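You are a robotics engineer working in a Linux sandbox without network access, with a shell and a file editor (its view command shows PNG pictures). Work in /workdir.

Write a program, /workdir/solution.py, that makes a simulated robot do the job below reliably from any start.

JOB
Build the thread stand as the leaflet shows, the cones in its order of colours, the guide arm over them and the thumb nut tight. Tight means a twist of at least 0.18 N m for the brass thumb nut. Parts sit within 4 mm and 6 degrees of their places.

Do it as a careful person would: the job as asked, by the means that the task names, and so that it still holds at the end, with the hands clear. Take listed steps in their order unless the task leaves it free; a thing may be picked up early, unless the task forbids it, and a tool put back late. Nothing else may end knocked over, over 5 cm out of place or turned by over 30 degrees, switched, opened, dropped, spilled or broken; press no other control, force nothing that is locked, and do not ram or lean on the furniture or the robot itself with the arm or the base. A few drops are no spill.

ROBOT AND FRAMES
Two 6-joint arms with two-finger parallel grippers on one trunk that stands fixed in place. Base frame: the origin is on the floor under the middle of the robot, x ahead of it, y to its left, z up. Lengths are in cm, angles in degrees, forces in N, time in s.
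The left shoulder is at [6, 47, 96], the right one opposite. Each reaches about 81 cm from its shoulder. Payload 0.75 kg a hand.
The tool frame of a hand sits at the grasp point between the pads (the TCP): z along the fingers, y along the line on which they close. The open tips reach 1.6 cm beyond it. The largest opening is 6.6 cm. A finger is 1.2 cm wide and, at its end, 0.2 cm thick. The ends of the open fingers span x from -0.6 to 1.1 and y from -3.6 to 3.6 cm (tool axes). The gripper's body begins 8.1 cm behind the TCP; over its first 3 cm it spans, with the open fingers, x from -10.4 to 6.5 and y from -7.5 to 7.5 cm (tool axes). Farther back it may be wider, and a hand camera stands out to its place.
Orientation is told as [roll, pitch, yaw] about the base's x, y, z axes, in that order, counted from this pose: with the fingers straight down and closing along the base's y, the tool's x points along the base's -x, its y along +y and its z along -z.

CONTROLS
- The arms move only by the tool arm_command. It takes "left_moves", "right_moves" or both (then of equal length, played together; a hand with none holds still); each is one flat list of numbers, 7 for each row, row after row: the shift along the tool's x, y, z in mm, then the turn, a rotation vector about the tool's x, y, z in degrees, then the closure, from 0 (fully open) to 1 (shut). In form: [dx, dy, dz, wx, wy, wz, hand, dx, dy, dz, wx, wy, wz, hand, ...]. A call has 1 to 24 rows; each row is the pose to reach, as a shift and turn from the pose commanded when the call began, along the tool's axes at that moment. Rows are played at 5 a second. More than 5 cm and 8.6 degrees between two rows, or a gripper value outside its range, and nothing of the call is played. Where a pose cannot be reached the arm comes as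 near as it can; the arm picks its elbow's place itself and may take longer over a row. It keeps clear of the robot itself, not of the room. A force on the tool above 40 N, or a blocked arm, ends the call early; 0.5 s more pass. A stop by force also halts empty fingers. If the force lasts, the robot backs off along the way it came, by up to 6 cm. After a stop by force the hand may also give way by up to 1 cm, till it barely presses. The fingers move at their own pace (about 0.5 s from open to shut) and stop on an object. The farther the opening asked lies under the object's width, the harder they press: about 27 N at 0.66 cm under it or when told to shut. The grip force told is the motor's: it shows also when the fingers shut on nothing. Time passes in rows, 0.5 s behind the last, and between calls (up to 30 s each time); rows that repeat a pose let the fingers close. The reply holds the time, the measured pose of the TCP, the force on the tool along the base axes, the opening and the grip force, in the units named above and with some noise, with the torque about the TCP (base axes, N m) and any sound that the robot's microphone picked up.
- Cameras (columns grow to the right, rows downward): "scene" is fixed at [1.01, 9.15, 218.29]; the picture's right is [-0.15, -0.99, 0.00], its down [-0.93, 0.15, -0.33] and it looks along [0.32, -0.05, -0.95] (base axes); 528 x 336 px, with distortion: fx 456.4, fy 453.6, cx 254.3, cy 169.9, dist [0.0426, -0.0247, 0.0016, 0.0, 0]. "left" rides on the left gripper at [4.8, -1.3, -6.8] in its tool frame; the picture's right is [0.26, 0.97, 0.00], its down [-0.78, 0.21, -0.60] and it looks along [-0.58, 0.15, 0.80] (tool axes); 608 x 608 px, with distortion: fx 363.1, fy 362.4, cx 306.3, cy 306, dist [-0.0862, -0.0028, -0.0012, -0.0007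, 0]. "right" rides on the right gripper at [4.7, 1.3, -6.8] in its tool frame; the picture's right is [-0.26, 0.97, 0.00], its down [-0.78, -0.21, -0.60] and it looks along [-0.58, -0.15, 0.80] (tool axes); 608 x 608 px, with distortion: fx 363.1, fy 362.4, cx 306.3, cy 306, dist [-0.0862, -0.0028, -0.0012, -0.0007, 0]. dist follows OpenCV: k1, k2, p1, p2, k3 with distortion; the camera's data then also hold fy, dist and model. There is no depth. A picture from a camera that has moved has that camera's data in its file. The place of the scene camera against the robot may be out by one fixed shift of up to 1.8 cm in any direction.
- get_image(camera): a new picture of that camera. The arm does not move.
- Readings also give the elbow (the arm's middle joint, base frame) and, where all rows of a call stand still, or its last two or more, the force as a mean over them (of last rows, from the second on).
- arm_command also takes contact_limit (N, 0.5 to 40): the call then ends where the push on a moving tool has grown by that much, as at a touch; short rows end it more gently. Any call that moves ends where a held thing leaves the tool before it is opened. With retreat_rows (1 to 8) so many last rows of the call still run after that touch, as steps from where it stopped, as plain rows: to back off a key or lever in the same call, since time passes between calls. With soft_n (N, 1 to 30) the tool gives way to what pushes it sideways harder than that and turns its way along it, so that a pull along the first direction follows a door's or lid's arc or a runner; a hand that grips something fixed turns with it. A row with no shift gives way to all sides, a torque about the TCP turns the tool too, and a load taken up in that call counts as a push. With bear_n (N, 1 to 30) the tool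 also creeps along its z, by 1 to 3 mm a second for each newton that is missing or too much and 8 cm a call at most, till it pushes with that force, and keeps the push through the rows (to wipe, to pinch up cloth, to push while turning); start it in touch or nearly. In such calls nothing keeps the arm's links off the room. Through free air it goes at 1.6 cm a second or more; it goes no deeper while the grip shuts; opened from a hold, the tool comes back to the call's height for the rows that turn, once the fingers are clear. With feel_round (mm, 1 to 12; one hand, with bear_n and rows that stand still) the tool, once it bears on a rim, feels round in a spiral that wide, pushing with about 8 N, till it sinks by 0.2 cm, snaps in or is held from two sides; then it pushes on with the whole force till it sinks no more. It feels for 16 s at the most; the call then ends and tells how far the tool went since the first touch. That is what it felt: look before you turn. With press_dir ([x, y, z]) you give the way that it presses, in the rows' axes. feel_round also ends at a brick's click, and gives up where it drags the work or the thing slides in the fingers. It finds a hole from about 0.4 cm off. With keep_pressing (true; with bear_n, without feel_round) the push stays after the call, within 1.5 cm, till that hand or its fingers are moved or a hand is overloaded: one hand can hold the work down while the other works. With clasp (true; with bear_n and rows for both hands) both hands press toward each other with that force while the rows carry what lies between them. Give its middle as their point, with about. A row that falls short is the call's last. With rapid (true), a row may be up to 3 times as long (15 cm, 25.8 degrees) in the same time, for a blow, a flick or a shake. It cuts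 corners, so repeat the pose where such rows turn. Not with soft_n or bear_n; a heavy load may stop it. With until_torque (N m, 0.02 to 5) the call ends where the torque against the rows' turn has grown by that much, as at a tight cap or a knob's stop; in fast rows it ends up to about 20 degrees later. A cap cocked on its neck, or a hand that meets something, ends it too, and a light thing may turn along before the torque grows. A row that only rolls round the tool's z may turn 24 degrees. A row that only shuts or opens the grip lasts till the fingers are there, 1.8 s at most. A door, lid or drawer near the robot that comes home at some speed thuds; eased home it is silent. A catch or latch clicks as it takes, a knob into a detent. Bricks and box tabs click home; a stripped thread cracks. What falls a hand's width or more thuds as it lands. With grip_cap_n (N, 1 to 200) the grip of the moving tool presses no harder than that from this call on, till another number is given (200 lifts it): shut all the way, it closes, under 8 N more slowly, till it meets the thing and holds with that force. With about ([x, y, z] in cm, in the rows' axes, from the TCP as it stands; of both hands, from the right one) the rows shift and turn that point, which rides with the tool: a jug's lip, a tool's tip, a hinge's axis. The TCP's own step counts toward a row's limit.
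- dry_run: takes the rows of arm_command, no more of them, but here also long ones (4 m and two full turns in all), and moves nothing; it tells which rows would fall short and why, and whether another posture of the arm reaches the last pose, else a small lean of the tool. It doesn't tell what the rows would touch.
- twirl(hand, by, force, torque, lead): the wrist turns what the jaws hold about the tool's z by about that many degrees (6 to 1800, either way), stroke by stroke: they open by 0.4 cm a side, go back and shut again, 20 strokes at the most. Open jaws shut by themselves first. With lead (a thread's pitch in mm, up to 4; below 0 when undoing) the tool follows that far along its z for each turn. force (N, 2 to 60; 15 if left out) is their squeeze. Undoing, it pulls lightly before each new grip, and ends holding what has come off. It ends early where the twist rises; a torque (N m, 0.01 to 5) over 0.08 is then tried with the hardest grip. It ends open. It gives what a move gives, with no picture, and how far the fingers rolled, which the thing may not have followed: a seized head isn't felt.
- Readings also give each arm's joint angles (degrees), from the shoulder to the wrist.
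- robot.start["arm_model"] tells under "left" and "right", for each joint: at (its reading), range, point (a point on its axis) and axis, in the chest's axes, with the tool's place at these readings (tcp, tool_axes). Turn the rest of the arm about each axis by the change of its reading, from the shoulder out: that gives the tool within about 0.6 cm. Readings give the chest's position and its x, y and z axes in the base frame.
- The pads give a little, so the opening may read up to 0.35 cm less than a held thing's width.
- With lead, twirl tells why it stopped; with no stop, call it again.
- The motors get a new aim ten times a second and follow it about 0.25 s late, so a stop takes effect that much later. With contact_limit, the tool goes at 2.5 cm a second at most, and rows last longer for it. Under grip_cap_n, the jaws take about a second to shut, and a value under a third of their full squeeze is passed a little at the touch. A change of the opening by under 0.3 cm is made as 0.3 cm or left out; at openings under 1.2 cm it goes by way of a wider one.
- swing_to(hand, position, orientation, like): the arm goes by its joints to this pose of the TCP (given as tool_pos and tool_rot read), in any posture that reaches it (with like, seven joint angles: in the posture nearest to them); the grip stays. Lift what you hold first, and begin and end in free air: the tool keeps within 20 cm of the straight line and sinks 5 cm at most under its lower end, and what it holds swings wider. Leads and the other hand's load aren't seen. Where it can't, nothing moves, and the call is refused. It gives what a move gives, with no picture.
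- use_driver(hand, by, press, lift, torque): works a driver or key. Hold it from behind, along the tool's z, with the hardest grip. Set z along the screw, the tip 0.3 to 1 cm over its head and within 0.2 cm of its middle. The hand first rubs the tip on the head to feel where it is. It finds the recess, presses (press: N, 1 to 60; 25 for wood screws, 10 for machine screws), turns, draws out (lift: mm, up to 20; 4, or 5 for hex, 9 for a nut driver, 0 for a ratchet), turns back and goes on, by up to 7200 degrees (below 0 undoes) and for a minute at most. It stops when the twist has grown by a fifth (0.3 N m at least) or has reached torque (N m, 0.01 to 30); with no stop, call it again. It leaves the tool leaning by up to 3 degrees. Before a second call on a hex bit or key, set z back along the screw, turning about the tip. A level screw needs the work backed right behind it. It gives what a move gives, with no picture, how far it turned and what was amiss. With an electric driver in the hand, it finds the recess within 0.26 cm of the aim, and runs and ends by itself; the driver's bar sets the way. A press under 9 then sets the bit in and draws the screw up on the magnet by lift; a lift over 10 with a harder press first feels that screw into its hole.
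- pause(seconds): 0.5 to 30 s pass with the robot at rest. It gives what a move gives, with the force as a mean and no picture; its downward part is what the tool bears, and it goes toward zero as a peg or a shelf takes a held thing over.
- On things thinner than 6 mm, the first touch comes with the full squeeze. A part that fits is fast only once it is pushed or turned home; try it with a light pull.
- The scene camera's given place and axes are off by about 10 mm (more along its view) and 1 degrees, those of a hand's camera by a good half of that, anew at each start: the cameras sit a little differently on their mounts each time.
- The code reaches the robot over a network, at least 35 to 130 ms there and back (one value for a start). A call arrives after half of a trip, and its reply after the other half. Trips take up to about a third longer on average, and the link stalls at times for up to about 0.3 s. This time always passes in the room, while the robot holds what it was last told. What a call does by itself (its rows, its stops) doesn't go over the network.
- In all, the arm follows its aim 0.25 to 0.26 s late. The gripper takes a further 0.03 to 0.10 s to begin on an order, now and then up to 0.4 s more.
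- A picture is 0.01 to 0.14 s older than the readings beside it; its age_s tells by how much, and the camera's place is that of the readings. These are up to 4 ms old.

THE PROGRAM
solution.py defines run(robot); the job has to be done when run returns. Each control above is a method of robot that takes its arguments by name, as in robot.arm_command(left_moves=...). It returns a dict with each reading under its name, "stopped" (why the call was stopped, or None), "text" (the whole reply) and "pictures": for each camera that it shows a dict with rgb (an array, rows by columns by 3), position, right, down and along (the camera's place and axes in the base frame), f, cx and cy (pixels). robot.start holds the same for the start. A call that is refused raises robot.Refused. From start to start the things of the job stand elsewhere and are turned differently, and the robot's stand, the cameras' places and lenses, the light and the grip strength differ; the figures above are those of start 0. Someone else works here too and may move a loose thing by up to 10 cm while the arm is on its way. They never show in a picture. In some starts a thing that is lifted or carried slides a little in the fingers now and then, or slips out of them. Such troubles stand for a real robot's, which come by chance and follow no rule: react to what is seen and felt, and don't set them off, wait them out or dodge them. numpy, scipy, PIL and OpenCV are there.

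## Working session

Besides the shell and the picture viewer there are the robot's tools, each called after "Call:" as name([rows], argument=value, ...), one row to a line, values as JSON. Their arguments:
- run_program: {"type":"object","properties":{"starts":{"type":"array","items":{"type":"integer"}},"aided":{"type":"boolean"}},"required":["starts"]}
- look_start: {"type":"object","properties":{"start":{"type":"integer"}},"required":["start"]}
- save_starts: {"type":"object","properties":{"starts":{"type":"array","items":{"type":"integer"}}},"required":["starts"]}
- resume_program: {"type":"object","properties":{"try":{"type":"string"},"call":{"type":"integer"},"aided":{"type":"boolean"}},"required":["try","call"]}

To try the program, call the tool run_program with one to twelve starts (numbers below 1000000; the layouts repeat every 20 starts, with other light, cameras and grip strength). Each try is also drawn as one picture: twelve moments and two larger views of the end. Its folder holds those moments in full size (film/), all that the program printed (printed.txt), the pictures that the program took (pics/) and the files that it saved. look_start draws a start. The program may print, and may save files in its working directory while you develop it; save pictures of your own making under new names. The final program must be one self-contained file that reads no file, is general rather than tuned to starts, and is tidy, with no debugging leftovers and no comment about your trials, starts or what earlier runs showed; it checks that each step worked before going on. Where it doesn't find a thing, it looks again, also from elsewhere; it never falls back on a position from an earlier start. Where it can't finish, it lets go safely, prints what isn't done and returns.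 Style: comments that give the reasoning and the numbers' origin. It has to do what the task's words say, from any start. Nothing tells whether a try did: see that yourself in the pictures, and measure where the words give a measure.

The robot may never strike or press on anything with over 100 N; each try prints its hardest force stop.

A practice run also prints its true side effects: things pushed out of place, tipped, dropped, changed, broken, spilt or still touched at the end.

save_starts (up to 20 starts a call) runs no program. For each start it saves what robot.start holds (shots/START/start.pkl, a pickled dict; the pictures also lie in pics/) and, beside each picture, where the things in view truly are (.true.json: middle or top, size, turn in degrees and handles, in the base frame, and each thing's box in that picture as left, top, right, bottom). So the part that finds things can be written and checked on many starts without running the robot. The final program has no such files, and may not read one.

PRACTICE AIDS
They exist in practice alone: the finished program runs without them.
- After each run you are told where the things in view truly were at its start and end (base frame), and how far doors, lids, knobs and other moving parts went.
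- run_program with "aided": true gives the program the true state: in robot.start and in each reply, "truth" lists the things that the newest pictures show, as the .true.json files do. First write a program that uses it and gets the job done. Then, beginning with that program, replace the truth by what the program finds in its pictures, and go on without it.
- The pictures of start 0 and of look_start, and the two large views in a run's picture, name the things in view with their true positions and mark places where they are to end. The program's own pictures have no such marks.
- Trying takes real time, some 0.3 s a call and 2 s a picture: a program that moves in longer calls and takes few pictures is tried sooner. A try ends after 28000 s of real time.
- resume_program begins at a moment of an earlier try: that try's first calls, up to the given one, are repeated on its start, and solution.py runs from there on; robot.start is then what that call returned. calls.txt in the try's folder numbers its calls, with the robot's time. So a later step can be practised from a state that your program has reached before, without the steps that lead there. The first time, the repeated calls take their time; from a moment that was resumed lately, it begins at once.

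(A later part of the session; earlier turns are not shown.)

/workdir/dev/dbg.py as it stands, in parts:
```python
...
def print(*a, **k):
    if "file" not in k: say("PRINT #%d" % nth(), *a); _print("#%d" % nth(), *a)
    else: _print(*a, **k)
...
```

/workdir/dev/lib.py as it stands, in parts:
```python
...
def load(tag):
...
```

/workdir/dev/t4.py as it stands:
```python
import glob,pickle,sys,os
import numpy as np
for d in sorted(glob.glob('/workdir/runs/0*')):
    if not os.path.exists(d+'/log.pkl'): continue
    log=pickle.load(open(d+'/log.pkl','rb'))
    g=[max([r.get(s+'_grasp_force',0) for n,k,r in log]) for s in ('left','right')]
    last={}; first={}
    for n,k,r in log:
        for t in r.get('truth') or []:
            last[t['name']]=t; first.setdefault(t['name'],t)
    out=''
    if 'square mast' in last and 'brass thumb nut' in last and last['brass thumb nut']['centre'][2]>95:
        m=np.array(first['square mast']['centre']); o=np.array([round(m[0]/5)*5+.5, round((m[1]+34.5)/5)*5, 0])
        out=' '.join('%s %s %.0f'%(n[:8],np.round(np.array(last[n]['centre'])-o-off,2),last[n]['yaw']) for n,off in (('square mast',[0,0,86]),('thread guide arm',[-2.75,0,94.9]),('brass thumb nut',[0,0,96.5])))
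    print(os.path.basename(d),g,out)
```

```bash
cd /workdir/dev; cat dbg.py; cat m8.py; cat t6.py; sed -n 555,562p ../runs/029_start103/calls.txt | cut -c1-400
```

```text
import pickle, time, traceback, os
np.set_printoptions(precision=2, suppress=True, linewidth=200)
LOG = open("dbg.txt", "w")
def say(*a): print(*a, file=LOG, flush=True)
class Rec:
    def __init__(self, robot):
        self._r = robot; self.start = robot.start; self.Refused = robot.Refused; self.pics = 0
        self.log = [("start", {}, self._strip(robot.start))]
    def _strip(self, r):
        r = dict(r)
        if r.get("pictures"): r["pictures"] = {c: {k: v for k, v in p.items() if k != "rgb"} for c, p in r["pictures"].items()}
        return r
    def __getattr__(self, name):
        f = getattr(self._r, name)
        def call(**kw):
            try: r = f(**kw)
            except self.Refused as e:
                self.log.append((name, kw, {"refused": str(e)})); say("REFUSED", name, e); raise
            self.log.append((name, kw, self._strip(r)))
            if r.get("stopped"): say("STOPPED", r["stopped"])
            snd = [l for l in r.get("text", "").splitlines() if "sound" in l.lower() or "heard" in l.lower()]
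            if snd: say("SOUND", snd)
            return r
        return call
REC = [None]
BASE_CALL = [0]
def nth(): return sum("refused" not in l[2] for l in REC[0].log) - 1 + BASE_CALL[0]
def wrap(cls, name, before=None, after=None):
    f = getattr(cls, name)
    def g(self, *a, **k):
        if before: before(self, *a, **k)
        try: r = f(self, *a, **k)
        except Trouble as e:
            if not getattr(e, "told", 0): e.told = 1; say("TROUBLE in", name, nth(), type(e).__name__, e)
            raise
        if after: after(self, r, *a, **k)
        return r
    setattr(cls, name, g)
def tag(t): return t if isinstance(t, str) else t.kind.name[:4] + str(t.slot.start // 6 - 8)
def dbg_overlay(shot):
    im = shot.view.rgb.astype(np.uint8)
    for t, f in shot.fits.items():
        if not hasattr(f, "edges"): continue
        ok = t in shot.seen or t == "fingers"
        for p, s in list(zip(f.edges.motion(f.place)[0], f.edges.support))[::2]:
            cv2.circle(im, tuple(np.round(p * 8).astype(int)), 5, ((0, 255, 0) if s > .4 else (255, 0, 0)) if ok else (0, 120, 255), -1, cv2.LINE_AA, 3)
    return np.ascontiguousarray(im[::-1, ::-1, ::-1])
SHOTS, LAST = [0], []
def after_take_in(sc, r, shot):
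    LAST[:] = LAST[-1:] + [(shot, SHOTS[0] + 1)]
    SHOTS[0] += 1; cv2.imwrite("o%03d.jpg" % SHOTS[0], dbg_overlay(shot), [cv2.IMWRITE_JPEG_QUALITY, 88])
    if not shot.arm.load and not any(a.load for a in sc.arms) or shot.missed: say("    o%d %s" % (SHOTS[0], shot.arm.side[0]), " ".join("%s%s %.2f/%.2f/%.0f/%.1f" % ("+" if t in shot.seen else "-", tag(t), f.support, f.contrast, f.blur, getattr(f, "surprise", 9))
        for t, f in shot.fits.items() if t != "fingers" and f.in_view and t in sc.things and (t.holder or t in shot.missed or (t in shot.seen and f.surprise > 3.5))))
wrap(Scene, "take_in", after=after_take_in)
def state(arm):
    r = [l[2] for l in REC[0].log[-4:] if "clock" in l[2] and arm.side + "_width" in l[2]]
    r = r[-1] if r else None
    return "" if r is None else "t%.0f F%s M%s w%.2f g%.0f" % (r["clock"], r[arm.side + "_wrist_force"], r[arm.side + "_torque"], r[arm.side + "_width"], r[arm.side + "_grasp_force"])
def after_line(arm, r, goal, *a, **k):
    m = arm.miss(goal, arm.load.place[:3, 3] if arm.load else PAD); say("   #%d line %s z%.1f miss" % (nth(), arm.side[0], goal[2, 3]), m[:3], m[3:] / DEG, state(arm))
wrap(Arm, "line", after=after_line)
wrap(Arm, "swing", after=lambda arm, r, q, *a: say("   #%d swing %s" % (nth(), arm.side[0]), np.round(q), "miss", arm.q - q))
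wrap(Arm, "set_opening", after=lambda arm, r, w, **k: say("   #%d open %s %.1f" % (nth(), arm.side[0], w), state(arm)))
def after_check(job, r, arm, *a, **k):
    t = arm.load; ax = t.place[:3, 2]
    for sh, n in LAST[-2:]:
        if t in sh.fits: cv2.imwrite("o%03d.jpg" % n, dbg_overlay(sh), [cv2.IMWRITE_JPEG_QUALITY, 88])
    say("   held #%d" % nth(), " ".join("o%d%s%s%.2f/%.0f/%.1f" % (n, sh.arm.side[0], "+" if t in sh.seen else "-", sh.fits[t].support, getattr(sh.fits[t], "blur", 0), sh.fits[t].surprise) for sh, n in LAST[-2:] if t in sh.fits), apply(t.place, arm.grip.point), "pitch %.1f roll %.1f" % (math.degrees(math.atan2(-ax[0], -ax[2])), math.degrees(math.asin(ax[1]))), "sd", np.sqrt(np.diag(job.belief.cov)[t.slot][:3]))
wrap(Hands, "check_load", after=after_check)
wrap(Hands, "offset", after=lambda job, r, t, s: say("   offset", r[0], "lean %.1f" % r[1], "yaw %.1f" % wrapped(bearing((inv(s.at(0)) @ t.world)[:3, 0]), t.kind.symmetry or 1e-9), "entry %.2f height %.2f" % (s.entry, s.height)))
wrap(Hands, "take", before=lambda job, t, s, *a, **k: say("TAKE #%d" % nth(), tag(t), t.place[:3, 3], s.arm.side, "tilt", s.tilt, "heading %.0f" % s.heading, "grip", s.grip.point, "cost %.1f" % s.cost, "cpu %.0f" % time.process_time()))
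wrap(Hands, "put", before=lambda job, seat, s, *a, **k: say("PUT #%d" % nth(), seat.place[:3, 3], "heading %.0f" % s.heading, "cost %.1f" % s.cost, "watcher", bool(job.watcher)))
wrap(Scene, "has_jumped", after=lambda sc, r, shots, t, j: r and say("JUMP #%d" % nth(), tag(t)))
wrap(Hands, "watch_anew", before=lambda job, seat, s: say("ANEW #%d" % nth(), job.blind_side(s.arm.load, seat)), after=lambda job, r, seat, s: say("   now", job.blind_side(s.arm.load, seat), bool(job.watcher)))
wrap(Hands, "line_up", before=lambda job, seat, s, h, aside: say("  LINEUP #%d" % nth(), aside))
for _n in ("enter", "travel"): wrap(Hands, _n)
def _ck(job, kind): job.call("pause", seconds=0.5); checkpoint(kind.name.split()[-1], job); say("HUES", job.scene.leaflet_hues, [unit(c.hue + 1e-9) for c in job.scene.all(CONE)]) if kind is SPINDLE else None
wrap(Job, "install", before=_ck)
def _tg(job): job.call("pause", seconds=0.5); checkpoint("tighten", job)
wrap(Job, "tighten", before=_tg)
wrap(Job, "lose", before=lambda job, t: say("LOSE", tag(t), t.world[:3, 3]))
wrap(Job, "best_relay", after=lambda job, r, t, *a, **k: say("RELAY", tag(t), t.place[:3, 3], "%.1f" % r[0], r[1] and r[1].place[:3, 3]))
wrap(Thing, "move_to", before=lambda t, p, *a: None if t.holder else say("MOVED", tag(t), t.place[:3, 3], p[:3, 3]))
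TW = []
wrap(Spanner, "turn_to", after=lambda sp, r, *a: TW.append(r))
def _true_nut():
    for n, k, r in REC[0].log[::-1]:
        t = [t for t in r.get("truth") or [] if "nut" in t["name"]]
        g = [t["yaw"] + 90 for t in r.get("truth") or [] if "guide" in t["name"]]
        if t: return t[0]["yaw"], t[0]["centre"], g
wrap(Spanner, "stroke", after=lambda sp, r, first, idle: say("STROKE #%d" % nth(), first, "firm" if r else "    ", "gap %.2f" % sp.gap, np.array([t - i for t, i in zip(TW, idle[first:])]), "z%.2f" % sp.arm.miss(sp.at(sp.heading), PAD)[2], _true_nut()))
wrap(Spanner, "grip_at", after=lambda sp, r, m: (TW.clear(), say("   gripped #%d" % nth(), sp.arm.miss(sp.at(m), PAD)[:3])))
wrap(Spanner, "look", after=lambda sp, r: say("   look #%d skew %.1f" % (nth(), sp.hands.skew(sp.guide)), _true_nut(), sp.arm.miss(sp.at(sp.heading), PAD)[:3]))
wrap(Spanner, "straighten", after=lambda sp, r: r and say("SLACKENED #%d" % nth()))
wrap(Spanner, "screw_down", before=lambda sp: say("SPANNER", sp.arm.side, sp.tilt, sp.marks))
wrap(Hands, "stir", before=lambda job, seat, s, h: say("  STIR #%d %.2f" % (nth(), h)))
real_run = run
def main(robot): real_run(robot)
_print = print
def print(*a, **k):
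    if "file" not in k: say("PRINT #%d" % nth(), *a); _print("#%d" % nth(), *a)
    else: _print(*a, **k)
def run(robot):
    REC[0] = Rec(robot)
    try: main(REC[0])
    except Exception as e:
        tb = " < ".join("%s:%d" % (f.name, f.lineno) for f in traceback.extract_tb(e.__traceback__)[::-1] if f.name != "g")
        say("CRASH", repr(e), tb); print("CRASH", repr(e), tb)
    finally:
        pickle.dump(REC[0].log, open("log.pkl", "wb")); say("END calls", nth(), "pics", SHOTS[0], "cpu %.0f" % time.process_time(), "rss", __import__("resource").getrusage(0).ru_maxrss // 1024)
wrap(Hands, "look", before=lambda job, *a: [sh.view.maps.clear() for sh, n in LAST])
class _P(pickle.Pickler):
    def persistent_id(self, o):
        if isinstance(o, Kind): return ("kind", [k for k, v in globals().items() if v is o and k.isupper()][0])
        if isinstance(o, Grip):
            for k, gs in GRIPS.items():
                if o in gs: return ("grip", self.persistent_id(k)[1], gs.index(o))
        if isinstance(o, Rec): return ("robot",)
        if isinstance(o, type) and o.__module__ == __name__: return ("cls", o.__name__)
class _U(pickle.Unpickler):
    def persistent_load(self, p):
        return REC[0] if p[0] == "robot" else GRIPS[globals()[p[1]]][p[2]] if p[0] == "grip" else globals()[p[1]]
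def checkpoint(name, *objs):
    with open("ck_%s.pkl" % name, "wb") as f: _P(f).dump(objs)
    say("CHECKPOINT", name, "call", nth())
def restore(path, call): BASE_CALL[0] = call; return _U(open(path, "rb")).load()
os.makedirs("snap", exist_ok=True)
SEAT = [None]
def _snap(job, arm, watcher=None, *a, **k):
    if "line" in arm.__dict__: return
    with open("snap/%d.pkl" % nth(), "wb") as f: _P(f).dump((job, arm, watcher, a, k, SEAT[0], SHOTS[0]))
wrap(Hands, "check_load", before=_snap)
wrap(Hands, "put", before=lambda job, seat, *a, **k: SEAT.__setitem__(0, seat))
wrap(Hands, "take", before=lambda job, *a, **k: SEAT.__setitem__(0, None))
def main(robot):
    job = Job(robot)
    Job.clear_ahead = lambda self, kind: None
    job.persist(lambda: job.scene.all(MAST), job.survey, 3)
    for kind in (MAST, GUIDE, NUT): job.install(kind)
    good, low, done = Spanner.GRIP, Grip((0, 0, 0.65), 2.74), []
    def b(sp, *a):
        if sp.gap and sp.gap < 0.14 and not done: Spanner.GRIP = low
    def c(sp, *a):
        done.append(1); Spanner.GRIP = good
    wrap(Spanner, "stroke", before=b); wrap(Spanner, "straighten", before=c)
    job.persist(lambda: job.tight, job.tighten, 5)
    job.finish(); print(job.undone(), job.skew(job.scene.one(GUIDE)))
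import glob,pickle,sys,os,re
import numpy as np
np.set_printoptions(precision=2,suppress=True,linewidth=200)
d=glob.glob('/workdir/runs/'+sys.argv[1])[0]; a,b=int(sys.argv[2]),int(sys.argv[3])
log=[l for l in pickle.load(open(d+'/log.pkl','rb')) if 'refused' not in l[2]]
side=re.findall(r'SPANNER (\w+)',open(d+'/dbg.txt').read())[-1]
for i in range(a,b):
    n,k,r=log[i]
    T={t['name']:t for t in r.get('truth') or []}
    f=lambda nm: (str(T[nm]['centre'])+' %.0f'%T[nm]['yaw']) if nm in T else '-'
    mv=k.get(side+'_moves')
    print(i,n[:5],len(mv)//7 if mv else '', r.get(side+'_tool_pos'), r.get(side+'_tool_rot'), 'F',r.get(side+'_wrist_force'),'w',r.get(side+'_width'),'| N',f('brass thumb nut'),'G',f('thread guide arm'),'M %s'%(T['square mast']['yaw'] if 'square mast' in T else '-'))
print(T.get('thread guide arm'))
555 816.6 s arm_command
556 818.0 s arm_command
557 819.2 s arm_command
558 820.6 s arm_command
559 821.8 s arm_command
560 823.3 s arm_command
561 825.7 s arm_command
562 827.3 s arm_command
```

```bash
cd /workdir/dev; python t6.py 029_start103 545 564 | cut -c1-200; echo; python t6.py 029_start103 584 604 | cut -c1-200; python t6.py 029_start103 624 644 | cut -c1-200
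```

```text
545 arm_c  [21.36, 33.51, 108.2] [-4.4, 0.9, -22.4] F [0.2, -0.1, 0.5] w 4.22 | N [60.2, 0.0, 96.5] -59 G [57.5, 0.0, 94.9] -91 M -90.0
546 get_i  None None F None w None | N [60.2, 0.0, 96.5] -59 G [57.5, 0.0, 94.9] -91 M -90.0
547 arm_c  [21.36, 33.51, 108.2] [-4.4, 0.9, -22.4] F [0.0, -0.6, 0.0] w 4.22 | N [60.2, 0.0, 96.5] -59 G [57.5, 0.0, 94.9] -91 M -90.0
548 arm_c  [21.36, 33.51, 108.2] [-4.4, 0.9, -22.4] F [1.1, -1.0, -0.6] w 4.22 | N [60.3, 0.0, 96.5] -71 G [57.6, 0.0, 94.9] -92 M -91.0
549 arm_c  [21.36, 33.51, 108.2] [-4.4, 0.9, -22.4] F [0.3, -0.5, 0.2] w 4.22 | N [60.3, 0.0, 96.5] -84 G [57.6, 0.1, 94.9] -92 M -91.0
550 arm_c  [21.36, 33.51, 108.2] [-4.4, 0.9, -22.4] F [0.5, 0.3, -0.3] w 4.22 | N [60.3, 0.0, 96.5] -95 G [57.6, 0.1, 94.9] -94 M -93.0
551 arm_c  [21.36, 33.51, 108.2] [-4.4, 0.9, -22.4] F [0.6, -0.1, -0.2] w 4.22 | N [60.5, 0.0, 96.5] -92 G [57.8, 0.0, 94.9] -89 M -88.0
552 arm_c  [21.36, 33.51, 108.2] [-4.4, 0.9, -22.4] F [0.1, -0.1, -0.1] w 4.22 | N [60.4, 0.0, 96.5] -93 G [57.6, -0.1, 94.9] -90 M -89.0
553 arm_c  [21.36, 33.51, 108.2] [-4.4, 0.9, -22.4] F [-0.4, 0.4, 0.2] w 4.22 | N [60.4, 0.0, 96.5] -93 G [57.6, -0.1, 94.9] -90 M -89.0
554 get_i  None None F None w None | N [60.4, 0.0, 96.5] -93 G [57.6, -0.1, 94.9] -90 M -89.0
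555 arm_c  [21.36, 33.51, 108.2] [-4.4, 0.9, -22.4] F [-0.4, -0.5, 0.2] w 4.22 | N [60.4, 0.0, 96.5] -95 G [57.6, 0.1, 94.9] -92 M -91.0
556 arm_c  [21.36, 33.51, 108.2] [-4.4, 0.9, -22.4] F [0.2, 0.1, -0.5] w 4.22 | N [60.5, 0.0, 96.5] -105 G [57.7, 0.2, 94.9] -94 M -93.0
557 arm_c  [21.36, 33.51, 108.2] [-4.4, 0.9, -22.4] F [0.4, -0.5, 0.5] w 4.22 | N [60.5, 0.0, 96.5] -105 G [57.7, 0.2, 94.9] -94 M -93.0
558 arm_c  [21.36, 33.51, 108.2] [-4.4, 0.9, -22.4] F [0.2, -0.4, 0.2] w 4.22 | N [60.4, 0.0, 96.5] -105 G [57.7, 0.2, 94.9] -94 M -93.0
559 arm_c  [21.36, 33.51, 108.2] [-4.4, 0.9, -22.4] F [-0.9, -0.1, -0.6] w 4.22 | N [60.5, 0.0, 96.5] -106 G [57.8, 0.2, 94.9] -94 M -93.0
560 arm_c  [21.36, 33.51, 108.2] [-4.4, 0.9, -22.4] F [-0.7, 0.8, 0.1] w 4.22 | N [60.5, -0.1, 96.5] -102 G [57.7, -0.1, 94.9] -91 M -90.0
561 arm_c  [21.36, 33.51, 108.2] [-4.4, 0.9, -22.4] F [0.6, -0.3, -0.3] w 4.22 | N [60.2, 0.0, 96.5] -102 G [57.5, 0.0, 94.9] -91 M -90.0
562 arm_c  [21.36, 33.51, 108.2] [-4.4, 0.9, -22.4] F [0.4, 0.1, -0.7] w 4.22 | N [60.2, 0.0, 96.5] -102 G [57.5, 0.0, 94.9] -91 M -90.0
563 arm_c  [21.36, 33.51, 108.2] [-4.4, 0.9, -22.4] F [0.7, -0.5, -0.1] w 4.22 | N [60.2, 0.0, 96.5] -102 G [57.5, 0.0, 94.9] -91 M -90.0
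{'name': 'thread guide arm', 'centre': [57.5, 0.0, 94.9], 'size': [21.4, 7.9, 1.8], 'yaw': -91.0, 'tilt': 1, 'foot_top_z': [93.9, 95.8]}

584 arm_c  [21.77, 33.11, 108.3] [-4.4, 0.5, -22.7] F [-0.8, 1.6, 0.1] w 4.22 | N [60.2, 0.0, 96.5] -102 G [57.5, 0.0, 94.9] -91 M -90.0
585 arm_c  [21.78, 33.11, 108.3] [-4.4, 0.5, -22.7] F [-1.0, 0.6, 0.0] w 4.22 | N [60.2, 0.0, 96.5] -102 G [57.5, 0.0, 94.9] -91 M -90.0
586 get_i  None None F None w None | N [60.2, 0.0, 96.5] -102 G [57.5, 0.0, 94.9] -91 M -90.0
587 arm_c  [21.78, 33.11, 108.3] [-4.4, 0.5, -22.7] F [0.0, 0.7, -0.2] w 4.22 | N [60.3, 0.0, 96.5] -102 G [57.6, 0.0, 94.9] -91 M -90.0
588 arm_c  [21.78, 33.11, 108.3] [-4.4, 0.5, -22.7] F [-0.1, 1.0, 0.2] w 4.22 | N [60.4, 0.0, 96.5] -111 G [57.7, 0.2, 94.9] -94 M -93.0
589 arm_c  [21.78, 33.11, 108.3] [-4.4, 0.5, -22.7] F [-0.9, 1.0, 0.2] w 4.22 | N [60.5, 0.0, 96.5] -119 G [57.7, 0.2, 94.9] -95 M -94.0
590 arm_c  [21.79, 33.11, 108.3] [-4.4, 0.5, -22.7] F [-1.2, -0.2, -0.9] w 4.22 | N [60.5, 0.0, 96.5] -120 G [57.8, 0.2, 94.9] -94 M -93.0
591 arm_c  [21.79, 33.11, 108.3] [-4.4, 0.5, -22.7] F [-0.8, 0.4, -1.4] w 4.22 | N [60.5, 0.0, 96.5] -120 G [57.8, 0.2, 94.9] -94 M -93.0
592 arm_c  [21.79, 33.11, 108.3] [-4.4, 0.5, -22.7] F [-0.6, 0.5, 0.7] w 4.22 | N [60.5, 0.1, 96.5] -118 G [57.8, 0.1, 94.9] -91 M -90.0
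593 arm_c  [21.79, 33.11, 108.3] [-4.4, 0.5, -22.7] F [-1.1, 0.1, -0.4] w 4.22 | N [60.2, 0.0, 96.5] -117 G [57.5, 0.0, 94.9] -91 M -90.0
594 get_i  None None F None w None | N [60.2, 0.0, 96.5] -117 G [57.5, 0.0, 94.9] -91 M -90.0
595 arm_c  [21.8, 33.12, 108.3] [-4.4, 0.6, -22.7] F [-0.2, 0.3, -0.8] w 4.22 | N [60.2, 0.0, 96.5] -117 G [57.5, 0.0, 94.9] -91 M -90.0
596 get_i  None None F None w None | N [60.2, 0.0, 96.5] -117 G [57.5, 0.0, 94.9] -91 M -90.0
597 arm_c  [21.8, 33.12, 108.3] [-4.4, 0.6, -22.7] F [0.1, 0.7, -0.6] w 4.22 | N [60.3, 0.0, 96.5] -117 G [57.5, 0.0, 94.9] -91 M -90.0
598 arm_c  [21.8, 33.12, 108.3] [-4.4, 0.6, -22.7] F [-0.3, 0.0, -0.8] w 4.22 | N [60.5, 0.0, 96.5] -120 G [57.7, 0.2, 94.9] -94 M -93.0
599 arm_c  [21.8, 33.12, 108.3] [-4.4, 0.6, -22.7] F [-0.1, 0.9, -0.1] w 4.22 | N [60.5, 0.1, 96.5] -121 G [57.8, 0.3, 94.9] -95 M -94.0
600 arm_c  [21.8, 33.12, 108.3] [-4.4, 0.6, -22.7] F [-1.3, 0.8, -0.1] w 4.22 | N [60.5, 0.1, 96.5] -122 G [57.8, 0.2, 94.9] -94 M -93.0
601 arm_c  [21.8, 33.12, 108.29] [-4.4, 0.6, -22.7] F [-0.4, 1.1, -0.3] w 4.22 | N [60.4, 0.1, 96.5] -119 G [57.7, 0.1, 94.9] -91 M -90.0
602 arm_c  [21.8, 33.12, 108.29] [-4.4, 0.6, -22.7] F [-0.1, 1.7, 0.6] w 4.22 | N [60.2, 0.1, 96.5] -119 G [57.5, 0.1, 94.9] -91 M -90.0
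603 arm_c  [21.8, 33.12, 108.29] [-4.4, 0.6, -22.7] F [-0.2, 0.1, -0.6] w 4.22 | N [60.2, 0.1, 96.5] -119 G [57.5, 0.1, 94.9] -91 M -90.0
{'name': 'thread guide arm', 'centre': [57.5, 0.1, 94.9], 'size': [21.4, 7.9, 1.8], 'yaw': -91.0, 'tilt': 1, 'foot_top_z': [93.9, 95.9]}
624 arm_c 12 [60.15, 1.08, 97.47] [-7.3, -47.6, -8.6] F [2.3, -2.2, 2.3] w 4.22 | N [60.2, 0.1, 96.5] -119 G [57.5, 0.1, 94.9] -91 M -90.0
625 get_i  None None F None w None | N [60.2, 0.1, 96.5] -119 G [57.5, 0.1, 94.9] -91 M -90.0
626 arm_c 3 [60.13, 1.05, 97.44] [-7.2, -47.6, -8.2] F [-10.6, 13.0, -0.8] w 2.62 | N [60.2, 0.0, 96.5] -119 G [57.5, 0.0, 94.9] -91 M -90.0
627 arm_c 4 [60.35, 1.33, 97.74] [-8.8, -48.5, -18.8] F [14.9, -13.8, 0.2] w 2.66 | N [60.5, 0.0, 96.5] -125 G [57.7, 0.2, 94.9] -94 M -93.0
628 arm_c 3 [60.42, 1.5, 98.06] [-8.3, -49.6, -31.4] F [15.6, -11.9, 0.1] w 2.69 | N [60.5, 0.0, 96.5] -125 G [57.8, 0.2, 94.9] -94 M -93.0
629 arm_c 4 [60.72, 1.48, 98.42] [-9.0, -50.9, -43.1] F [-13.6, 8.8, -0.9] w 2.62 | N [60.5, 0.0, 96.5] -125 G [57.8, 0.2, 94.9] -95 M -94.0
630 arm_c 3 [60.73, 1.55, 98.73] [-8.2, -52.1, -55.8] F [-15.6, 9.2, 0.5] w 2.69 | N [60.5, 0.0, 96.5] -126 G [57.8, 0.2, 94.9] -94 M -93.0
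631 arm_c 3 [60.67, 1.54, 98.69] [-8.2, -51.8, -53.2] F [17.5, -9.8, 0.8] w 2.69 | N [60.4, 0.0, 96.5] -123 G [57.7, 0.0, 94.9] -92 M -91.0
632 arm_c 3 [60.59, 1.51, 98.91] [-7.9, -51.9, -53.3] F [12.1, -7.4, -1.5] w 4.19 | N [60.4, 0.0, 96.5] -123 G [57.7, 0.0, 94.9] -91 M -90.0
633 get_i  None None F None w None | N [60.4, 0.0, 96.5] -123 G [57.7, 0.0, 94.9] -91 M -90.0
634 arm_c 9 [60.23, 1.03, 97.74] [-7.2, -47.7, -9.0] F [-12.0, 12.4, -2.4] w 4.19 | N [60.4, 0.0, 96.5] -123 G [57.7, 0.0, 94.9] -91 M -90.0
635 get_i  None None F None w None | N [60.4, 0.0, 96.5] -123 G [57.7, 0.0, 94.9] -91 M -90.0
636 arm_c 3 [60.21, 0.94, 97.65] [-7.6, -47.8, -8.5] F [-2.6, 1.8, 0.9] w 2.62 | N [60.3, -0.1, 96.5] -123 G [57.6, -0.1, 94.9] -92 M -91.0
637 arm_c 4 [60.37, 1.28, 97.93] [-8.8, -48.4, -18.7] F [12.0, -13.2, 0.9] w 2.66 | N [60.5, 0.0, 96.5] -127 G [57.8, 0.2, 94.9] -95 M -94.0
638 arm_c 3 [60.58, 1.4, 98.28] [-8.6, -49.8, -31.2] F [15.0, -11.8, 1.2] w 2.69 | N [60.5, 0.0, 96.5] -126 G [57.8, 0.2, 94.9] -94 M -93.0
639 arm_c 4 [60.69, 1.53, 98.59] [-8.9, -51.2, -43.4] F [-11.8, 6.0, -1.5] w 2.62 | N [60.5, 0.0, 96.5] -127 G [57.8, 0.2, 94.9] -94 M -93.0
640 arm_c 3 [60.79, 1.48, 98.89] [-8.4, -52.4, -56.0] F [-15.5, 8.6, -2.8] w 2.69 | N [60.5, 0.0, 96.5] -127 G [57.8, 0.2, 94.9] -94 M -93.0
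641 arm_c 3 [60.65, 1.4, 98.86] [-8.0, -51.8, -53.7] F [17.2, -10.1, 1.8] w 2.69 | N [60.4, -0.1, 96.5] -125 G [57.7, 0.0, 94.9] -92 M -91.0
642 arm_c 3 [60.6, 1.43, 98.87] [-8.1, -51.8, -53.4] F [15.9, -10.1, 1.3] w 4.29 | N [60.4, 0.0, 96.5] -124 G [57.7, 0.1, 94.9] -92 M -91.0
643 get_i  None None F None w None | N [60.4, 0.0, 96.5] -124 G [57.7, 0.1, 94.9] -92 M -91.0
{'name': 'thread guide arm', 'centre': [57.7, 0.1, 94.9], 'size': [21.4, 7.9, 1.8], 'yaw': -92.0, 'tilt': 0, 'foot_top_z': [94.0, 95.8]}
```

```bash
cd /workdir/dev; sed -i "s/^side=re.findall.*/side=sys.argv[4] if len(sys.argv)>4 else re.findall(r'SPANNER (\\\\w+)',open(d+'\/dbg.txt').read())[-1]/" t6.py; python t6.py 029_start103 545 563 right | cut -c1-200; echo; python t6.py 029_start103 585 604 right | cut -c1-200; python - <<'E'
import pickle
log=[l for l in pickle.load(open('/workdir/runs/029_start103/log.pkl','rb')) if 'refused' not in l[2]]
print(log[560][2]['text'][:1500])
E
```

```text
545 arm_c 13 [59.99, -0.81, 98.78] [-1.2, -51.8, 66.9] F [-16.2, -9.6, -2.7] w 4.22 | N [60.2, 0.0, 96.5] -59 G [57.5, 0.0, 94.9] -91 M -90.0
546 get_i  None None F None w None | N [60.2, 0.0, 96.5] -59 G [57.5, 0.0, 94.9] -91 M -90.0
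547 arm_c 3 [60.04, -0.77, 98.82] [-1.2, -51.9, 67.0] F [-5.3, -3.7, -0.4] w 2.69 | N [60.2, 0.0, 96.5] -59 G [57.5, 0.0, 94.9] -91 M -90.0
548 arm_c 4 [59.94, -0.76, 98.77] [-0.4, -51.7, 54.0] F [15.4, 11.1, 0.5] w 2.69 | N [60.3, 0.0, 96.5] -71 G [57.6, 0.0, 94.9] -92 M -91.0
549 arm_c 3 [59.78, -0.6, 98.7] [0.3, -51.4, 41.5] F [15.8, 11.7, 2.1] w 2.69 | N [60.3, 0.0, 96.5] -84 G [57.6, 0.1, 94.9] -92 M -91.0
550 arm_c 4 [59.66, -0.46, 98.6] [0.3, -50.7, 29.5] F [-9.2, -11.4, -0.2] w 2.69 | N [60.3, 0.0, 96.5] -95 G [57.6, 0.1, 94.9] -94 M -93.0
551 arm_c 3 [59.4, -0.26, 98.46] [0.2, -50.3, 17.8] F [-12.3, -14.2, -0.3] w 2.62 | N [60.5, 0.0, 96.5] -92 G [57.8, 0.0, 94.9] -89 M -88.0
552 arm_c 3 [59.47, -0.32, 98.41] [0.0, -50.4, 17.9] F [-8.3, -10.2, -3.1] w 4.22 | N [60.4, 0.0, 96.5] -93 G [57.6, -0.1, 94.9] -90 M -89.0
553 arm_c 13 [60.02, -0.89, 98.83] [-1.4, -51.8, 67.1] F [-14.2, -8.7, -2.2] w 4.22 | N [60.4, 0.0, 96.5] -93 G [57.6, -0.1, 94.9] -90 M -89.0
554 get_i  None None F None w None | N [60.4, 0.0, 96.5] -93 G [57.6, -0.1, 94.9] -90 M -89.0
555 arm_c 3 [60.12, -0.91, 98.87] [-1.3, -52.1, 67.1] F [0.3, 0.0, 3.1] w 2.66 | N [60.4, 0.0, 96.5] -95 G [57.6, 0.1, 94.9] -92 M -91.0
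556 arm_c 4 [60.05, -0.81, 98.85] [-1.6, -51.7, 55.2] F [15.8, 10.1, 2.4] w 2.62 | N [60.5, 0.0, 96.5] -105 G [57.7, 0.2, 94.9] -94 M -93.0
557 arm_c 3 [59.96, -0.62, 98.76] [-0.1, -51.4, 41.9] F [14.7, 11.9, 2.2] w 2.69 | N [60.5, 0.0, 96.5] -105 G [57.7, 0.2, 94.9] -94 M -93.0
558 arm_c 4 [59.5, -0.56, 98.64] [0.0, -50.8, 30.2] F [-9.4, -11.2, 0.2] w 2.62 | N [60.4, 0.0, 96.5] -105 G [57.7, 0.2, 94.9] -94 M -93.0
559 arm_c 3 [59.4, -0.3, 98.56] [0.6, -50.5, 17.7] F [-12.1, -13.8, -0.1] w 2.62 | N [60.5, 0.0, 96.5] -106 G [57.8, 0.2, 94.9] -94 M -93.0
560 arm_c 3 [59.82, -0.43, 98.92] [0.9, -50.9, 19.6] F [9.4, 10.4, 5.2] w 0.0 | N [60.5, -0.1, 96.5] -102 G [57.7, -0.1, 94.9] -91 M -90.0
561 arm_c 3 [59.85, -0.48, 99.03] [1.0, -51.1, 19.4] F [-7.3, -8.2, -2.8] w 4.26 | N [60.2, 0.0, 96.5] -102 G [57.5, 0.0, 94.9] -91 M -90.0
562 arm_c 5 [59.96, -0.38, 99.71] [-0.1, -49.6, 20.2] F [-12.9, -13.3, -3.6] w 4.26 | N [60.2, 0.0, 96.5] -102 G [57.5, 0.0, 94.9] -91 M -90.0
{'name': 'thread guide arm', 'centre': [57.5, 0.0, 94.9], 'size': [21.4, 7.9, 1.8], 'yaw': -91.0, 'tilt': 1, 'foot_top_z': [93.9, 95.8]}

585 arm_c 13 [60.18, -0.86, 98.67] [-0.9, -51.6, 66.8] F [-14.4, -8.0, -2.9] w 4.26 | N [60.2, 0.0, 96.5] -102 G [57.5, 0.0, 94.9] -91 M -90.0
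586 get_i  None None F None w None | N [60.2, 0.0, 96.5] -102 G [57.5, 0.0, 94.9] -91 M -90.0
587 arm_c 3 [60.17, -0.84, 98.69] [-1.0, -51.7, 67.1] F [-1.9, -1.1, 1.6] w 2.62 | N [60.3, 0.0, 96.5] -102 G [57.6, 0.0, 94.9] -91 M -90.0
588 arm_c 4 [60.03, -0.88, 98.69] [-1.1, -52.0, 54.7] F [17.5, 10.7, 1.3] w 2.62 | N [60.4, 0.0, 96.5] -111 G [57.7, 0.2, 94.9] -94 M -93.0
589 arm_c 3 [59.83, -0.7, 98.62] [-1.0, -51.5, 43.1] F [15.5, 12.2, 0.8] w 2.62 | N [60.5, 0.0, 96.5] -119 G [57.7, 0.2, 94.9] -95 M -94.0
590 arm_c 4 [59.7, -0.46, 98.49] [0.2, -50.7, 30.0] F [-12.3, -12.5, 0.1] w 2.69 | N [60.5, 0.0, 96.5] -120 G [57.8, 0.2, 94.9] -94 M -93.0
591 arm_c 3 [59.39, -0.27, 98.39] [0.3, -50.1, 17.6] F [-13.0, -14.3, -0.9] w 2.62 | N [60.5, 0.0, 96.5] -120 G [57.8, 0.2, 94.9] -94 M -93.0
592 arm_c 3 [59.41, -0.3, 98.41] [0.3, -50.6, 20.2] F [13.8, 14.8, 1.5] w 2.62 | N [60.5, 0.1, 96.5] -118 G [57.8, 0.1, 94.9] -91 M -90.0
593 arm_c 3 [59.36, -0.28, 98.35] [0.6, -50.2, 20.3] F [6.9, 8.2, -0.6] w 4.22 | N [60.2, 0.0, 96.5] -117 G [57.5, 0.0, 94.9] -91 M -90.0
594 get_i  None None F None w None | N [60.2, 0.0, 96.5] -117 G [57.5, 0.0, 94.9] -91 M -90.0
595 arm_c 10 [60.1, -0.76, 98.83] [-1.3, -51.7, 67.3] F [-15.2, -9.1, -1.9] w 4.22 | N [60.2, 0.0, 96.5] -117 G [57.5, 0.0, 94.9] -91 M -90.0
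596 get_i  None None F None w None | N [60.2, 0.0, 96.5] -117 G [57.5, 0.0, 94.9] -91 M -90.0
597 arm_c 3 [60.1, -0.73, 98.86] [-1.4, -51.8, 67.5] F [-2.6, -1.2, 1.3] w 2.69 | N [60.3, 0.0, 96.5] -117 G [57.5, 0.0, 94.9] -91 M -90.0
598 arm_c 4 [60.06, -0.85, 98.8] [-0.9, -52.0, 54.3] F [8.9, 4.7, 1.7] w 2.66 | N [60.5, 0.0, 96.5] -120 G [57.7, 0.2, 94.9] -94 M -93.0
599 arm_c 3 [59.89, -0.63, 98.75] [-0.8, -51.7, 42.6] F [11.8, 8.9, 1.2] w 2.62 | N [60.5, 0.1, 96.5] -121 G [57.8, 0.3, 94.9] -95 M -94.0
600 arm_c 4 [59.63, -0.48, 98.77] [0.8, -51.2, 29.3] F [-7.0, -8.6, 0.0] w 2.66 | N [60.5, 0.1, 96.5] -122 G [57.8, 0.2, 94.9] -94 M -93.0
601 arm_c 3 [59.67, -0.09, 98.87] [1.0, -51.2, 17.5] F [11.7, 12.8, 6.3] w 0.0 | N [60.4, 0.1, 96.5] -119 G [57.7, 0.1, 94.9] -91 M -90.0
602 arm_c 3 [59.62, -0.05, 99.08] [0.7, -51.5, 17.8] F [-6.0, -6.7, -2.6] w 4.29 | N [60.2, 0.1, 96.5] -119 G [57.5, 0.1, 94.9] -91 M -90.0
603 arm_c 4 [59.35, -0.13, 102.38] [1.2, -51.4, 18.0] F [-8.2, -9.5, -1.6] w 4.29 | N [60.2, 0.1, 96.5] -119 G [57.5, 0.1, 94.9] -91 M -90.0
{'name': 'thread guide arm', 'centre': [57.5, 0.1, 94.9], 'size': [21.4, 7.9, 1.8], 'yaw': -91.0, 'tilt': 1, 'foot_top_z': [93.9, 95.9]}
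clock: 823.3
left_tool_pos: [21.36, 33.51, 108.2]
left_tool_rot: [-4.4, 0.9, -22.4]
left_wrist_force: [-0.7, 0.8, 0.1]
left_torque: [0.02, -0.01, -0.01]
left_width: 4.22
left_grasp_force: 0.0
left_joint angles: [36.9, -29.4, 0.0, 113.6, 4.5, 95.7, 15.0]
left_elbow: [-1.6, 52.7, 125.1]
right_tool_pos: [59.82, -0.43, 98.92]
right_tool_rot: [0.9, -50.9, 19.6]
right_wrist_force: [9.4, 10.4, 5.2]
right_torque: [-0.14, 0.23, -0.07]
right_width: 0.0
right_grasp_force: 21.6
right_joint angles: [46.3, 50.3, 0.0, 37.9, -27.2, 47.1, 36.7]
right_elbow: [24.6, -27.58, 110.59]
right joints allow a turn about the tool's z of: [130.0, -210.0]
chest position: [0.01, -0.02, 95.99]
chest axes: [[1.0, 0.0, 0.0], [0.0, 1.0, 0.0], [0.0, 0.0, 1.0]]
stopped in row 3 (right hand): the held thing left the tool; the commanded pose is now the measured one
```

```bash
cd /workdir/dev; cat ed.py; grep -n "NUT" ../src/b_shapes.py; sed -n '/^def grip_axes/,/^$/p' ../src/a_geometry.py; python t4.py 028 2>/dev/null | cut -c1-200
```

```text
def sub(f,a,b,n=1):
    p='/workdir/src/'+f if f[1]=='_' else '/workdir/dev/'+f
    s=open(p).read(); assert s.count(a)>=1,(f,a); assert n==0 or s.count(a)==n,(f,a,s.count(a)); open(p,'w').write(s.replace(a,b))
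def between(f,a,b,new):
    """replace from the start of a up to (not including) b"""
    p='/workdir/src/'+f; s=open(p).read(); i=s.index(a); j=s.index(b,i+1) if b else len(s); open(p,'w').write(s[:i]+new+s[j:])
123:NUT_COLLAR, THREAD = 0.5, 0.1  # the collar slips over the stud before the thread (M6) takes hold
182:NUT = Kind("thumb nut", "vivid", 0,
def grip_axes(heading, tilt):
    """Tool axes with level jaws, the fingers `tilt` degrees from straight down toward `heading`.

017_start41 [33.6, 33.8] square m [0. 0. 0.] -92 thread g [-0.05  0.1   0.  ] -92 brass th [-0.1  0.   0. ] -20
017_start42 [23.6, 23.9] square m [-0.1  0.   0. ] -90 thread g [-0.25  0.   -0.1 ] -90 brass th [-0.3  0.   0.6] -65
017_start47 [30.8, 30.7] square m [0. 0. 0.] -92 thread g [0.05 0.2  0.  ] -93 brass th [0. 0. 0.] -139
017_start48 [25.7, 25.6] square m [0. 0. 0.] -2 thread g [0.05 0.2  0.  ] -94 brass th [0. 0. 0.] -80
017_start50 [33.7, 33.8] square m [-0.1  0.   0. ] 0 thread g [-0.25  0.    0.  ] -92 brass th [-0.3  0.   0. ] -127
017_start51 [0.2, 29.6] 
017_start53 [33.6, 33.9] 
018_start41 [0.2, 25.9] 
019_start41 [0.2, 0.1] 
019_start42 [0.1, 0.2] 
020_start41 [0.2, 33.8] square m [0.1 0.1 0. ] -90 thread g [0.25 0.3  0.  ] -91 brass th [0.3 0.3 0. ] 71
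020_start42 [0.3, 23.7] square m [0.3 0.2 0. ] -90 thread g [0.55 0.5  0.1 ] -91 brass th [0.5 0.5 0. ] -81
021_start41 [0.3, 17.1] 
022_start41 [0.3, 25.7] 
023_start41 [0.3, 33.5] square m [0. 0. 0.] -92 thread g [-0.05  0.2   0.  ] -94 brass th [-0.1  0.   0. ] -42
023_start9 [0.4, 33.8] square m [0. 0. 0.] -2 thread g [-0.05  0.2   0.  ] -95 brass th [0. 0. 0.] 88
024_start53 [0.2, 0.2] 
025_start53 [0.2, 0.2] 
026_start53 [33.8, 33.7] 
026_start60 [0.3, 30.9] 
027_start44 [32.7, 32.8] square m [-0.1  0.   0. ] 0 thread g [-0.25  0.    0.  ] -91 brass th [-0.3  0.   0. ] 171
027_start53 [33.7, 33.7] square m [-0.1  0.   0. ] -1 thread g [-0.15  0.1   0.  ] -92 brass th [-0.2  0.   0. ] 107
028_start100 [32.8, 32.8] square m [-0.1  0.   0. ] -90 thread g [-0.25  0.1   0.  ] -91 brass th [-0.3  0.   0. ] 2
028_start103 [28.7, 29.0] square m [-0.1  0.   0. ] -90 thread g [-0.15  0.1   0.  ] -92 brass th [-0.2  0.   0. ] 167
028_start105 [21.0, 20.7] square m [-0.1  0.   0. ] 89 thread g [-0.15  0.    0.  ] -91 brass th [-0.2  0.   0. ] 140
028_start106 [22.9, 23.3] square m [-0.1  0.1  0. ] -90 thread g [-0.25  0.4   0.  ] -96 brass th [-0.3  0.1  0. ] -7
028_start112 [33.9, 33.6] square m [-0.1  0.   0. ] -91 thread g [-0.05  0.1   0.  ] -92 brass th [-0.1  0.   0. ] -87
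028_start114 [23.8, 23.8] square m [0. 0. 0.] 1 thread g [-0.05  0.    0.  ] -89 brass th [-0.1  0.   0. ] 1
028_start115 [24.7, 24.8] square m [-0.1  0.   0. ] -90 thread g [-0.25  0.    0.  ] -91 brass th [-0.2  0.   0. ] -163
028_start116 [33.7, 33.7] square m [-0.1  0.   0. ] 0 thread g [-0.15  0.3   0.  ] -96 brass th [-0.2  0.   0. ] -141
028_start118 [33.5, 33.8] square m [-0.1  0.   0. ] 0 thread g [-0.25  0.1   0.  ] -92 brass th [-0.2  0.   0. ] -124
028_start119 [33.7, 33.9] square m [-0.1  0.   0. ] -90 thread g [-0.15  0.1   0.  ] -91 brass th [-0.2  0.   0. ] 113
029_start103 [28.6, 29.1] square m [-0.1  0.   0. ] -91 thread g [-0.15  0.1   0.  ] -92 brass th [-0.2  0.   0. ] -126
029_start105 [20.5, 20.6] 
029_start106 [23.0, 22.7] square m [-0.1  0.   0. ] -90 thread g [-0.15  0.1   0.  ] -92 brass th [-0.2  0.   0. ] 58
029_start116 [34.1, 33.7] square m [-0.1  0.   0. ] -1 thread g [-0.15  0.2   0.  ] -93 brass th [-0.2  0.   0. ] -108
```

```bash
cd /workdir; cat src/b_shapes.py | sed -n 95,206p
```

```text
            hidden[near] |= np.where(rate < 0, t, 0).max(1) < np.where(rate >= 0, t, 1).min(1)
        return hidden


def cylinder(radius, z0, z1, x=0.0, y=0.0):
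    return pose(None, [x, y, (z0 + z1) / 2]), [0, 0, (z1 - z0) / 2, radius]


def cuboid(x0, x1, y0, y1, z0, z1, frame=np.eye(4)):
    return frame @ pose(None, [(x0 + x1) / 2, (y0 + y1) / 2, (z0 + z1) / 2]), [(x1 - x0) / 2, (y1 - y0) / 2, (z1 - z0) / 2, 0]


class Kind:
    """A sort of thing: its edges, its colour class, and the solids that the hands keep clear of.

    `symmetry` is the turn about its upright axis after which it looks the same (0: any turn)."""

    def __init__(self, name, paint, symmetry, shape, solids):
        self.name, self.paint, self.symmetry, self.shape, self.solids = name, paint, symmetry, shape, solids
        self.height = shape.points[:, 2].max()


# The kit's sizes, measured by fitting these outlines to close pictures of the parts. Each origin is in
# the middle of the underside, except where told.
PITCH, SOCKET_X, PLATE_TOP, BOSS_TOP, SOCKET_TOP = 9.5, 6.0, 1.0, 3.2, 5.2  # the base's holes end on its plate
RACK_FLOOR, RACK_TOP, RACK_SPINDLES, RACK_MAST = 0.6, 3.6, (7.5, 3.0, -1.5), -7.0
SPINDLE_TOP, MAST_SHOULDER, TENON_TOP, STUD_TOP, HUB_TOP = 9.5, 19.0, 20.75, 21.95, 1.8
DISH_FLOOR, DISH_TOP = 0.25, 1.6
NUT_COLLAR, THREAD = 0.5, 0.1  # the collar slips over the stud before the thread (M6) takes hold
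LEAFLET_FACE = pose(rot([0, 30.2 * DEG, 0]), [0, 0, 0.5])  # x into the sheet, z up along it
LEAFLET_WIDTH, LEAFLET_LENGTH = 42.0, 30.0


def base_kind():
    """Origin under the middle boss, x toward the socket."""
    corners = [(-3.88, 13.92), (-3.88, -13.92), (4.47, -13.92), (8.27, -2.86), (8.27, 2.86), (4.47, 13.92)]
    shape = Shape(0.4).loft([ring(rounded(corners, 1.9, inset), z) for inset, z in ((0, 0), (0, 0.8), (0.06, 0.94), (0.2, 1))])
    solids = [cuboid(-3.9, 5.5, -13.9, 13.9, 0, 1), cuboid(5.5, 8.3, -9, 9, 0, 1), cuboid(4.8, 7.2, -1.2, 1.2, 1, SOCKET_TOP)]
    for y in (-PITCH, 0, PITCH):
        shape.lathe([(1.4, 1), (1.2, BOSS_TOP), (0.54, BOSS_TOP), (0.43, 3.1), (0.43, 2.2)], (0, y), creases=(0, 1, 3), skip=(4,))
        solids.append(cylinder(1.35, 1, BOSS_TOP, 0, y))
    shape.lathe([(1.2, 1), (1.2, SOCKET_TOP), (0.7, SOCKET_TOP), (0.63, 5.1), (0.63, 4.2)], (SOCKET_X, 0), SQUARE,
                creases=(0, 1, 3), upright_creases=True, skip=(4,))
    return Kind("base", "slate", 360, shape, solids)


def guide_kind():
    """Origin under the hub's hole, x pointing away from the cross bar."""
    stem, bar = (-5.3, -1.2, -0.6, 0.6, 0, 1.2), (-6.7, -5.3, -10.7, 10.7, 0, 1.2)
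    shape = Shape().lathe([(1.2, 0), (1.2, HUB_TOP), (0.48, HUB_TOP), (0.43, 1.7), (0.43, 0.8)], outline=SQUARE,
                          creases=(1, 3), upright_creases=True, skip=(4,))
    shape.block(*stem, creases=(1,)).block(*bar, creases=(1,), upright_creases=True)
    for y in (-PITCH, 0, PITCH):
        shape.lathe([(0.49, 1.2), (0.49, 1.25)], (-SOCKET_X, y), CIRCLE[::2], creases=(1,), skip=(0,))
    return Kind("guide arm", "white", 360, shape, [cuboid(-1.2, 1.2, -1.2, 1.2, 0, HUB_TOP), cuboid(*stem), cuboid(*bar)])


def leaflet_kind():
    """Origin at the middle of the lower edge; the sheet leans back along x."""
    edge = oblong(-0.03, 0.03, -LEAFLET_WIDTH / 2, LEAFLET_WIDTH / 2)
    shape = Shape(0.8).loft([ring(edge, 0.5), ring(edge, 0.5) + LEAFLET_FACE[:3, 2] * LEAFLET_LENGTH])
    return Kind("leaflet", "white", 360, shape, [cuboid(-0.2, 0.6, -21.2, 21.2, 0, LEAFLET_LENGTH, LEAFLET_FACE),
                                                 cuboid(0, 19.3, -21, 21, 0, 0.5)])


BASE, GUIDE, LEAFLET = base_kind(), guide_kind(), leaflet_kind()
CROSS_BAR = Kind("cross bar", GUIDE.paint, 360, GUIDE.shape, GUIDE.solids[2:])
RACK = Kind("rack", "vivid", 180, Shape(0.4).block(-2.2, 2.2, -10, 10, 0, RACK_TOP, creases=(0, 1), upright_creases=True),
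            [cuboid(-2.2, 2.2, -10, 10, 0, RACK_TOP)])
# The rods' feet are left out: polished steel mirrors what it is near, and a hole's rim is easily taken for them.
SPINDLE = Kind("spindle", None, 0, Shape(0.2, 0.03).lathe([(0.4, 0), (0.4, 9.4), (0.3, SPINDLE_TOP)], creases=(2,), skip=(0,)),
               [cylinder(0.4, 0, SPINDLE_TOP)])
MAST = Kind("mast", None, 90,
            Shape(0.25, 0.04).lathe([(0.6, 0), (0.6, MAST_SHOULDER), (0.39, MAST_SHOULDER), (0.39, TENON_TOP)], outline=SQUARE,
                                    creases=(1, 3), upright_creases=True, skip=(0,)).lathe([(0.29, TENON_TOP), (0.29, STUD_TOP)], skip=(0,)),
            [cuboid(-0.6, 0.6, -0.6, 0.6, 0, MAST_SHOULDER), cylinder(0.45, MAST_SHOULDER, STUD_TOP)])
DISH = Kind("dish", "white", 0,
            Shape().lathe([(3, 0), (3, 0.46), (2.85, 0.46), (2.85, 0.25), (1, 0.25), (1, 1.6), (0.42, 1.6), (0.42, 0.6)],
                          creases=(1, 5, 6), skip=(2, 3, 4, 7)),
            [cylinder(3, 0, 0.35), cylinder(1, 0, 1.6)])
SLEEVE = Kind("sleeve", "black", 0,
              Shape(0.25).lathe([(1.54, 0), (1.64, 0.15), (1.37, 2.96), (1.22, 3.18), (0.44, 3.18), (0.44, 2.2)], creases=(4,), skip=(5,)),
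              [cylinder(1.6, 0, 3.2)])
CONE = Kind("cone", "vivid", 0,
            Shape(rough=0.04).lathe([(2.05, 0), (2.05, 0.67), (2.58, 0.91), (2.8, 1.46), (2.04, 8.45), (1.75, 8.97), (1.34, 9.07), (1.29, 10),
                           (0.99, 10), (0.99, 9)], creases=(1, 6, 7, 8), skip=(9,)),
            [cylinder(2.8, 0, 4), cylinder(2.5, 4, 6.5), cylinder(2.25, 6.5, 9), cylinder(1.3, 9, 10)])
NUT = Kind("thumb nut", "vivid", 0,
           Shape().lathe([(0.7, 0), (0.7, 0.45), (1.22, 0.45), (1.37, 0.58), (1.37, 1.18), (1.22, 1.42), (0.31, 1.42), (0.31, 0.4)],
                         creases=(6,), skip=(7,)),
           [cylinder(1.4, 0, 1.42)])


def finger_shape(side):
    """A finger in the tool's frame, y counted from its pad: a wedge that bulges behind its middle."""
    rings = [[(1.9, 0.6, -8.1), (1.9, 2.8, -8.1), (-1.9, 2.8, -8.1), (-1.9, 0.3, -8.1)],
             [(2.7, 0.65, -5.5), (2.5, 2.9, -5.5), (-2.7, 2.9, -5.5), (-2.7, 0.6, -5.5)],
             [(2.1, 0.6, -4), (1.97, 2.61, -4), (-2.17, 2.61, -4), (-2.17, 0.55, -4)],
             [(0.83, 0, 1.66), (0.83, 0.17, 1.66), (-0.16, 0.17, 1.63), (-0.16, 0, 1.63)]]
    rings = (np.array(rings) * [1, side, 1])[:, ::side]
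    return Shape().loft(rings[2:], skip=(0,)), Shape().loft(rings)


FINGER_TIPS, FINGERS = zip(finger_shape(1), finger_shape(-1))
# The rest of the hand as blocks in the tool's frame: rail, hand camera, the block opposite it, and wrist.
HAND_BLOCKS = [(-2.8, 2.8, -7.5, 7.5, -11, -8.1), (4, 6.6, -2.9, 2.9, -9.2, -6.4), (-10.5, -3, -2.7, 2.7, -14.6, -9.4),
               (-3.2, 3.2, -3.2, 3.2, -23, -11)]
HAND = Shape(2.0)
for hand_block in HAND_BLOCKS:
    HAND.block(*hand_block)
```

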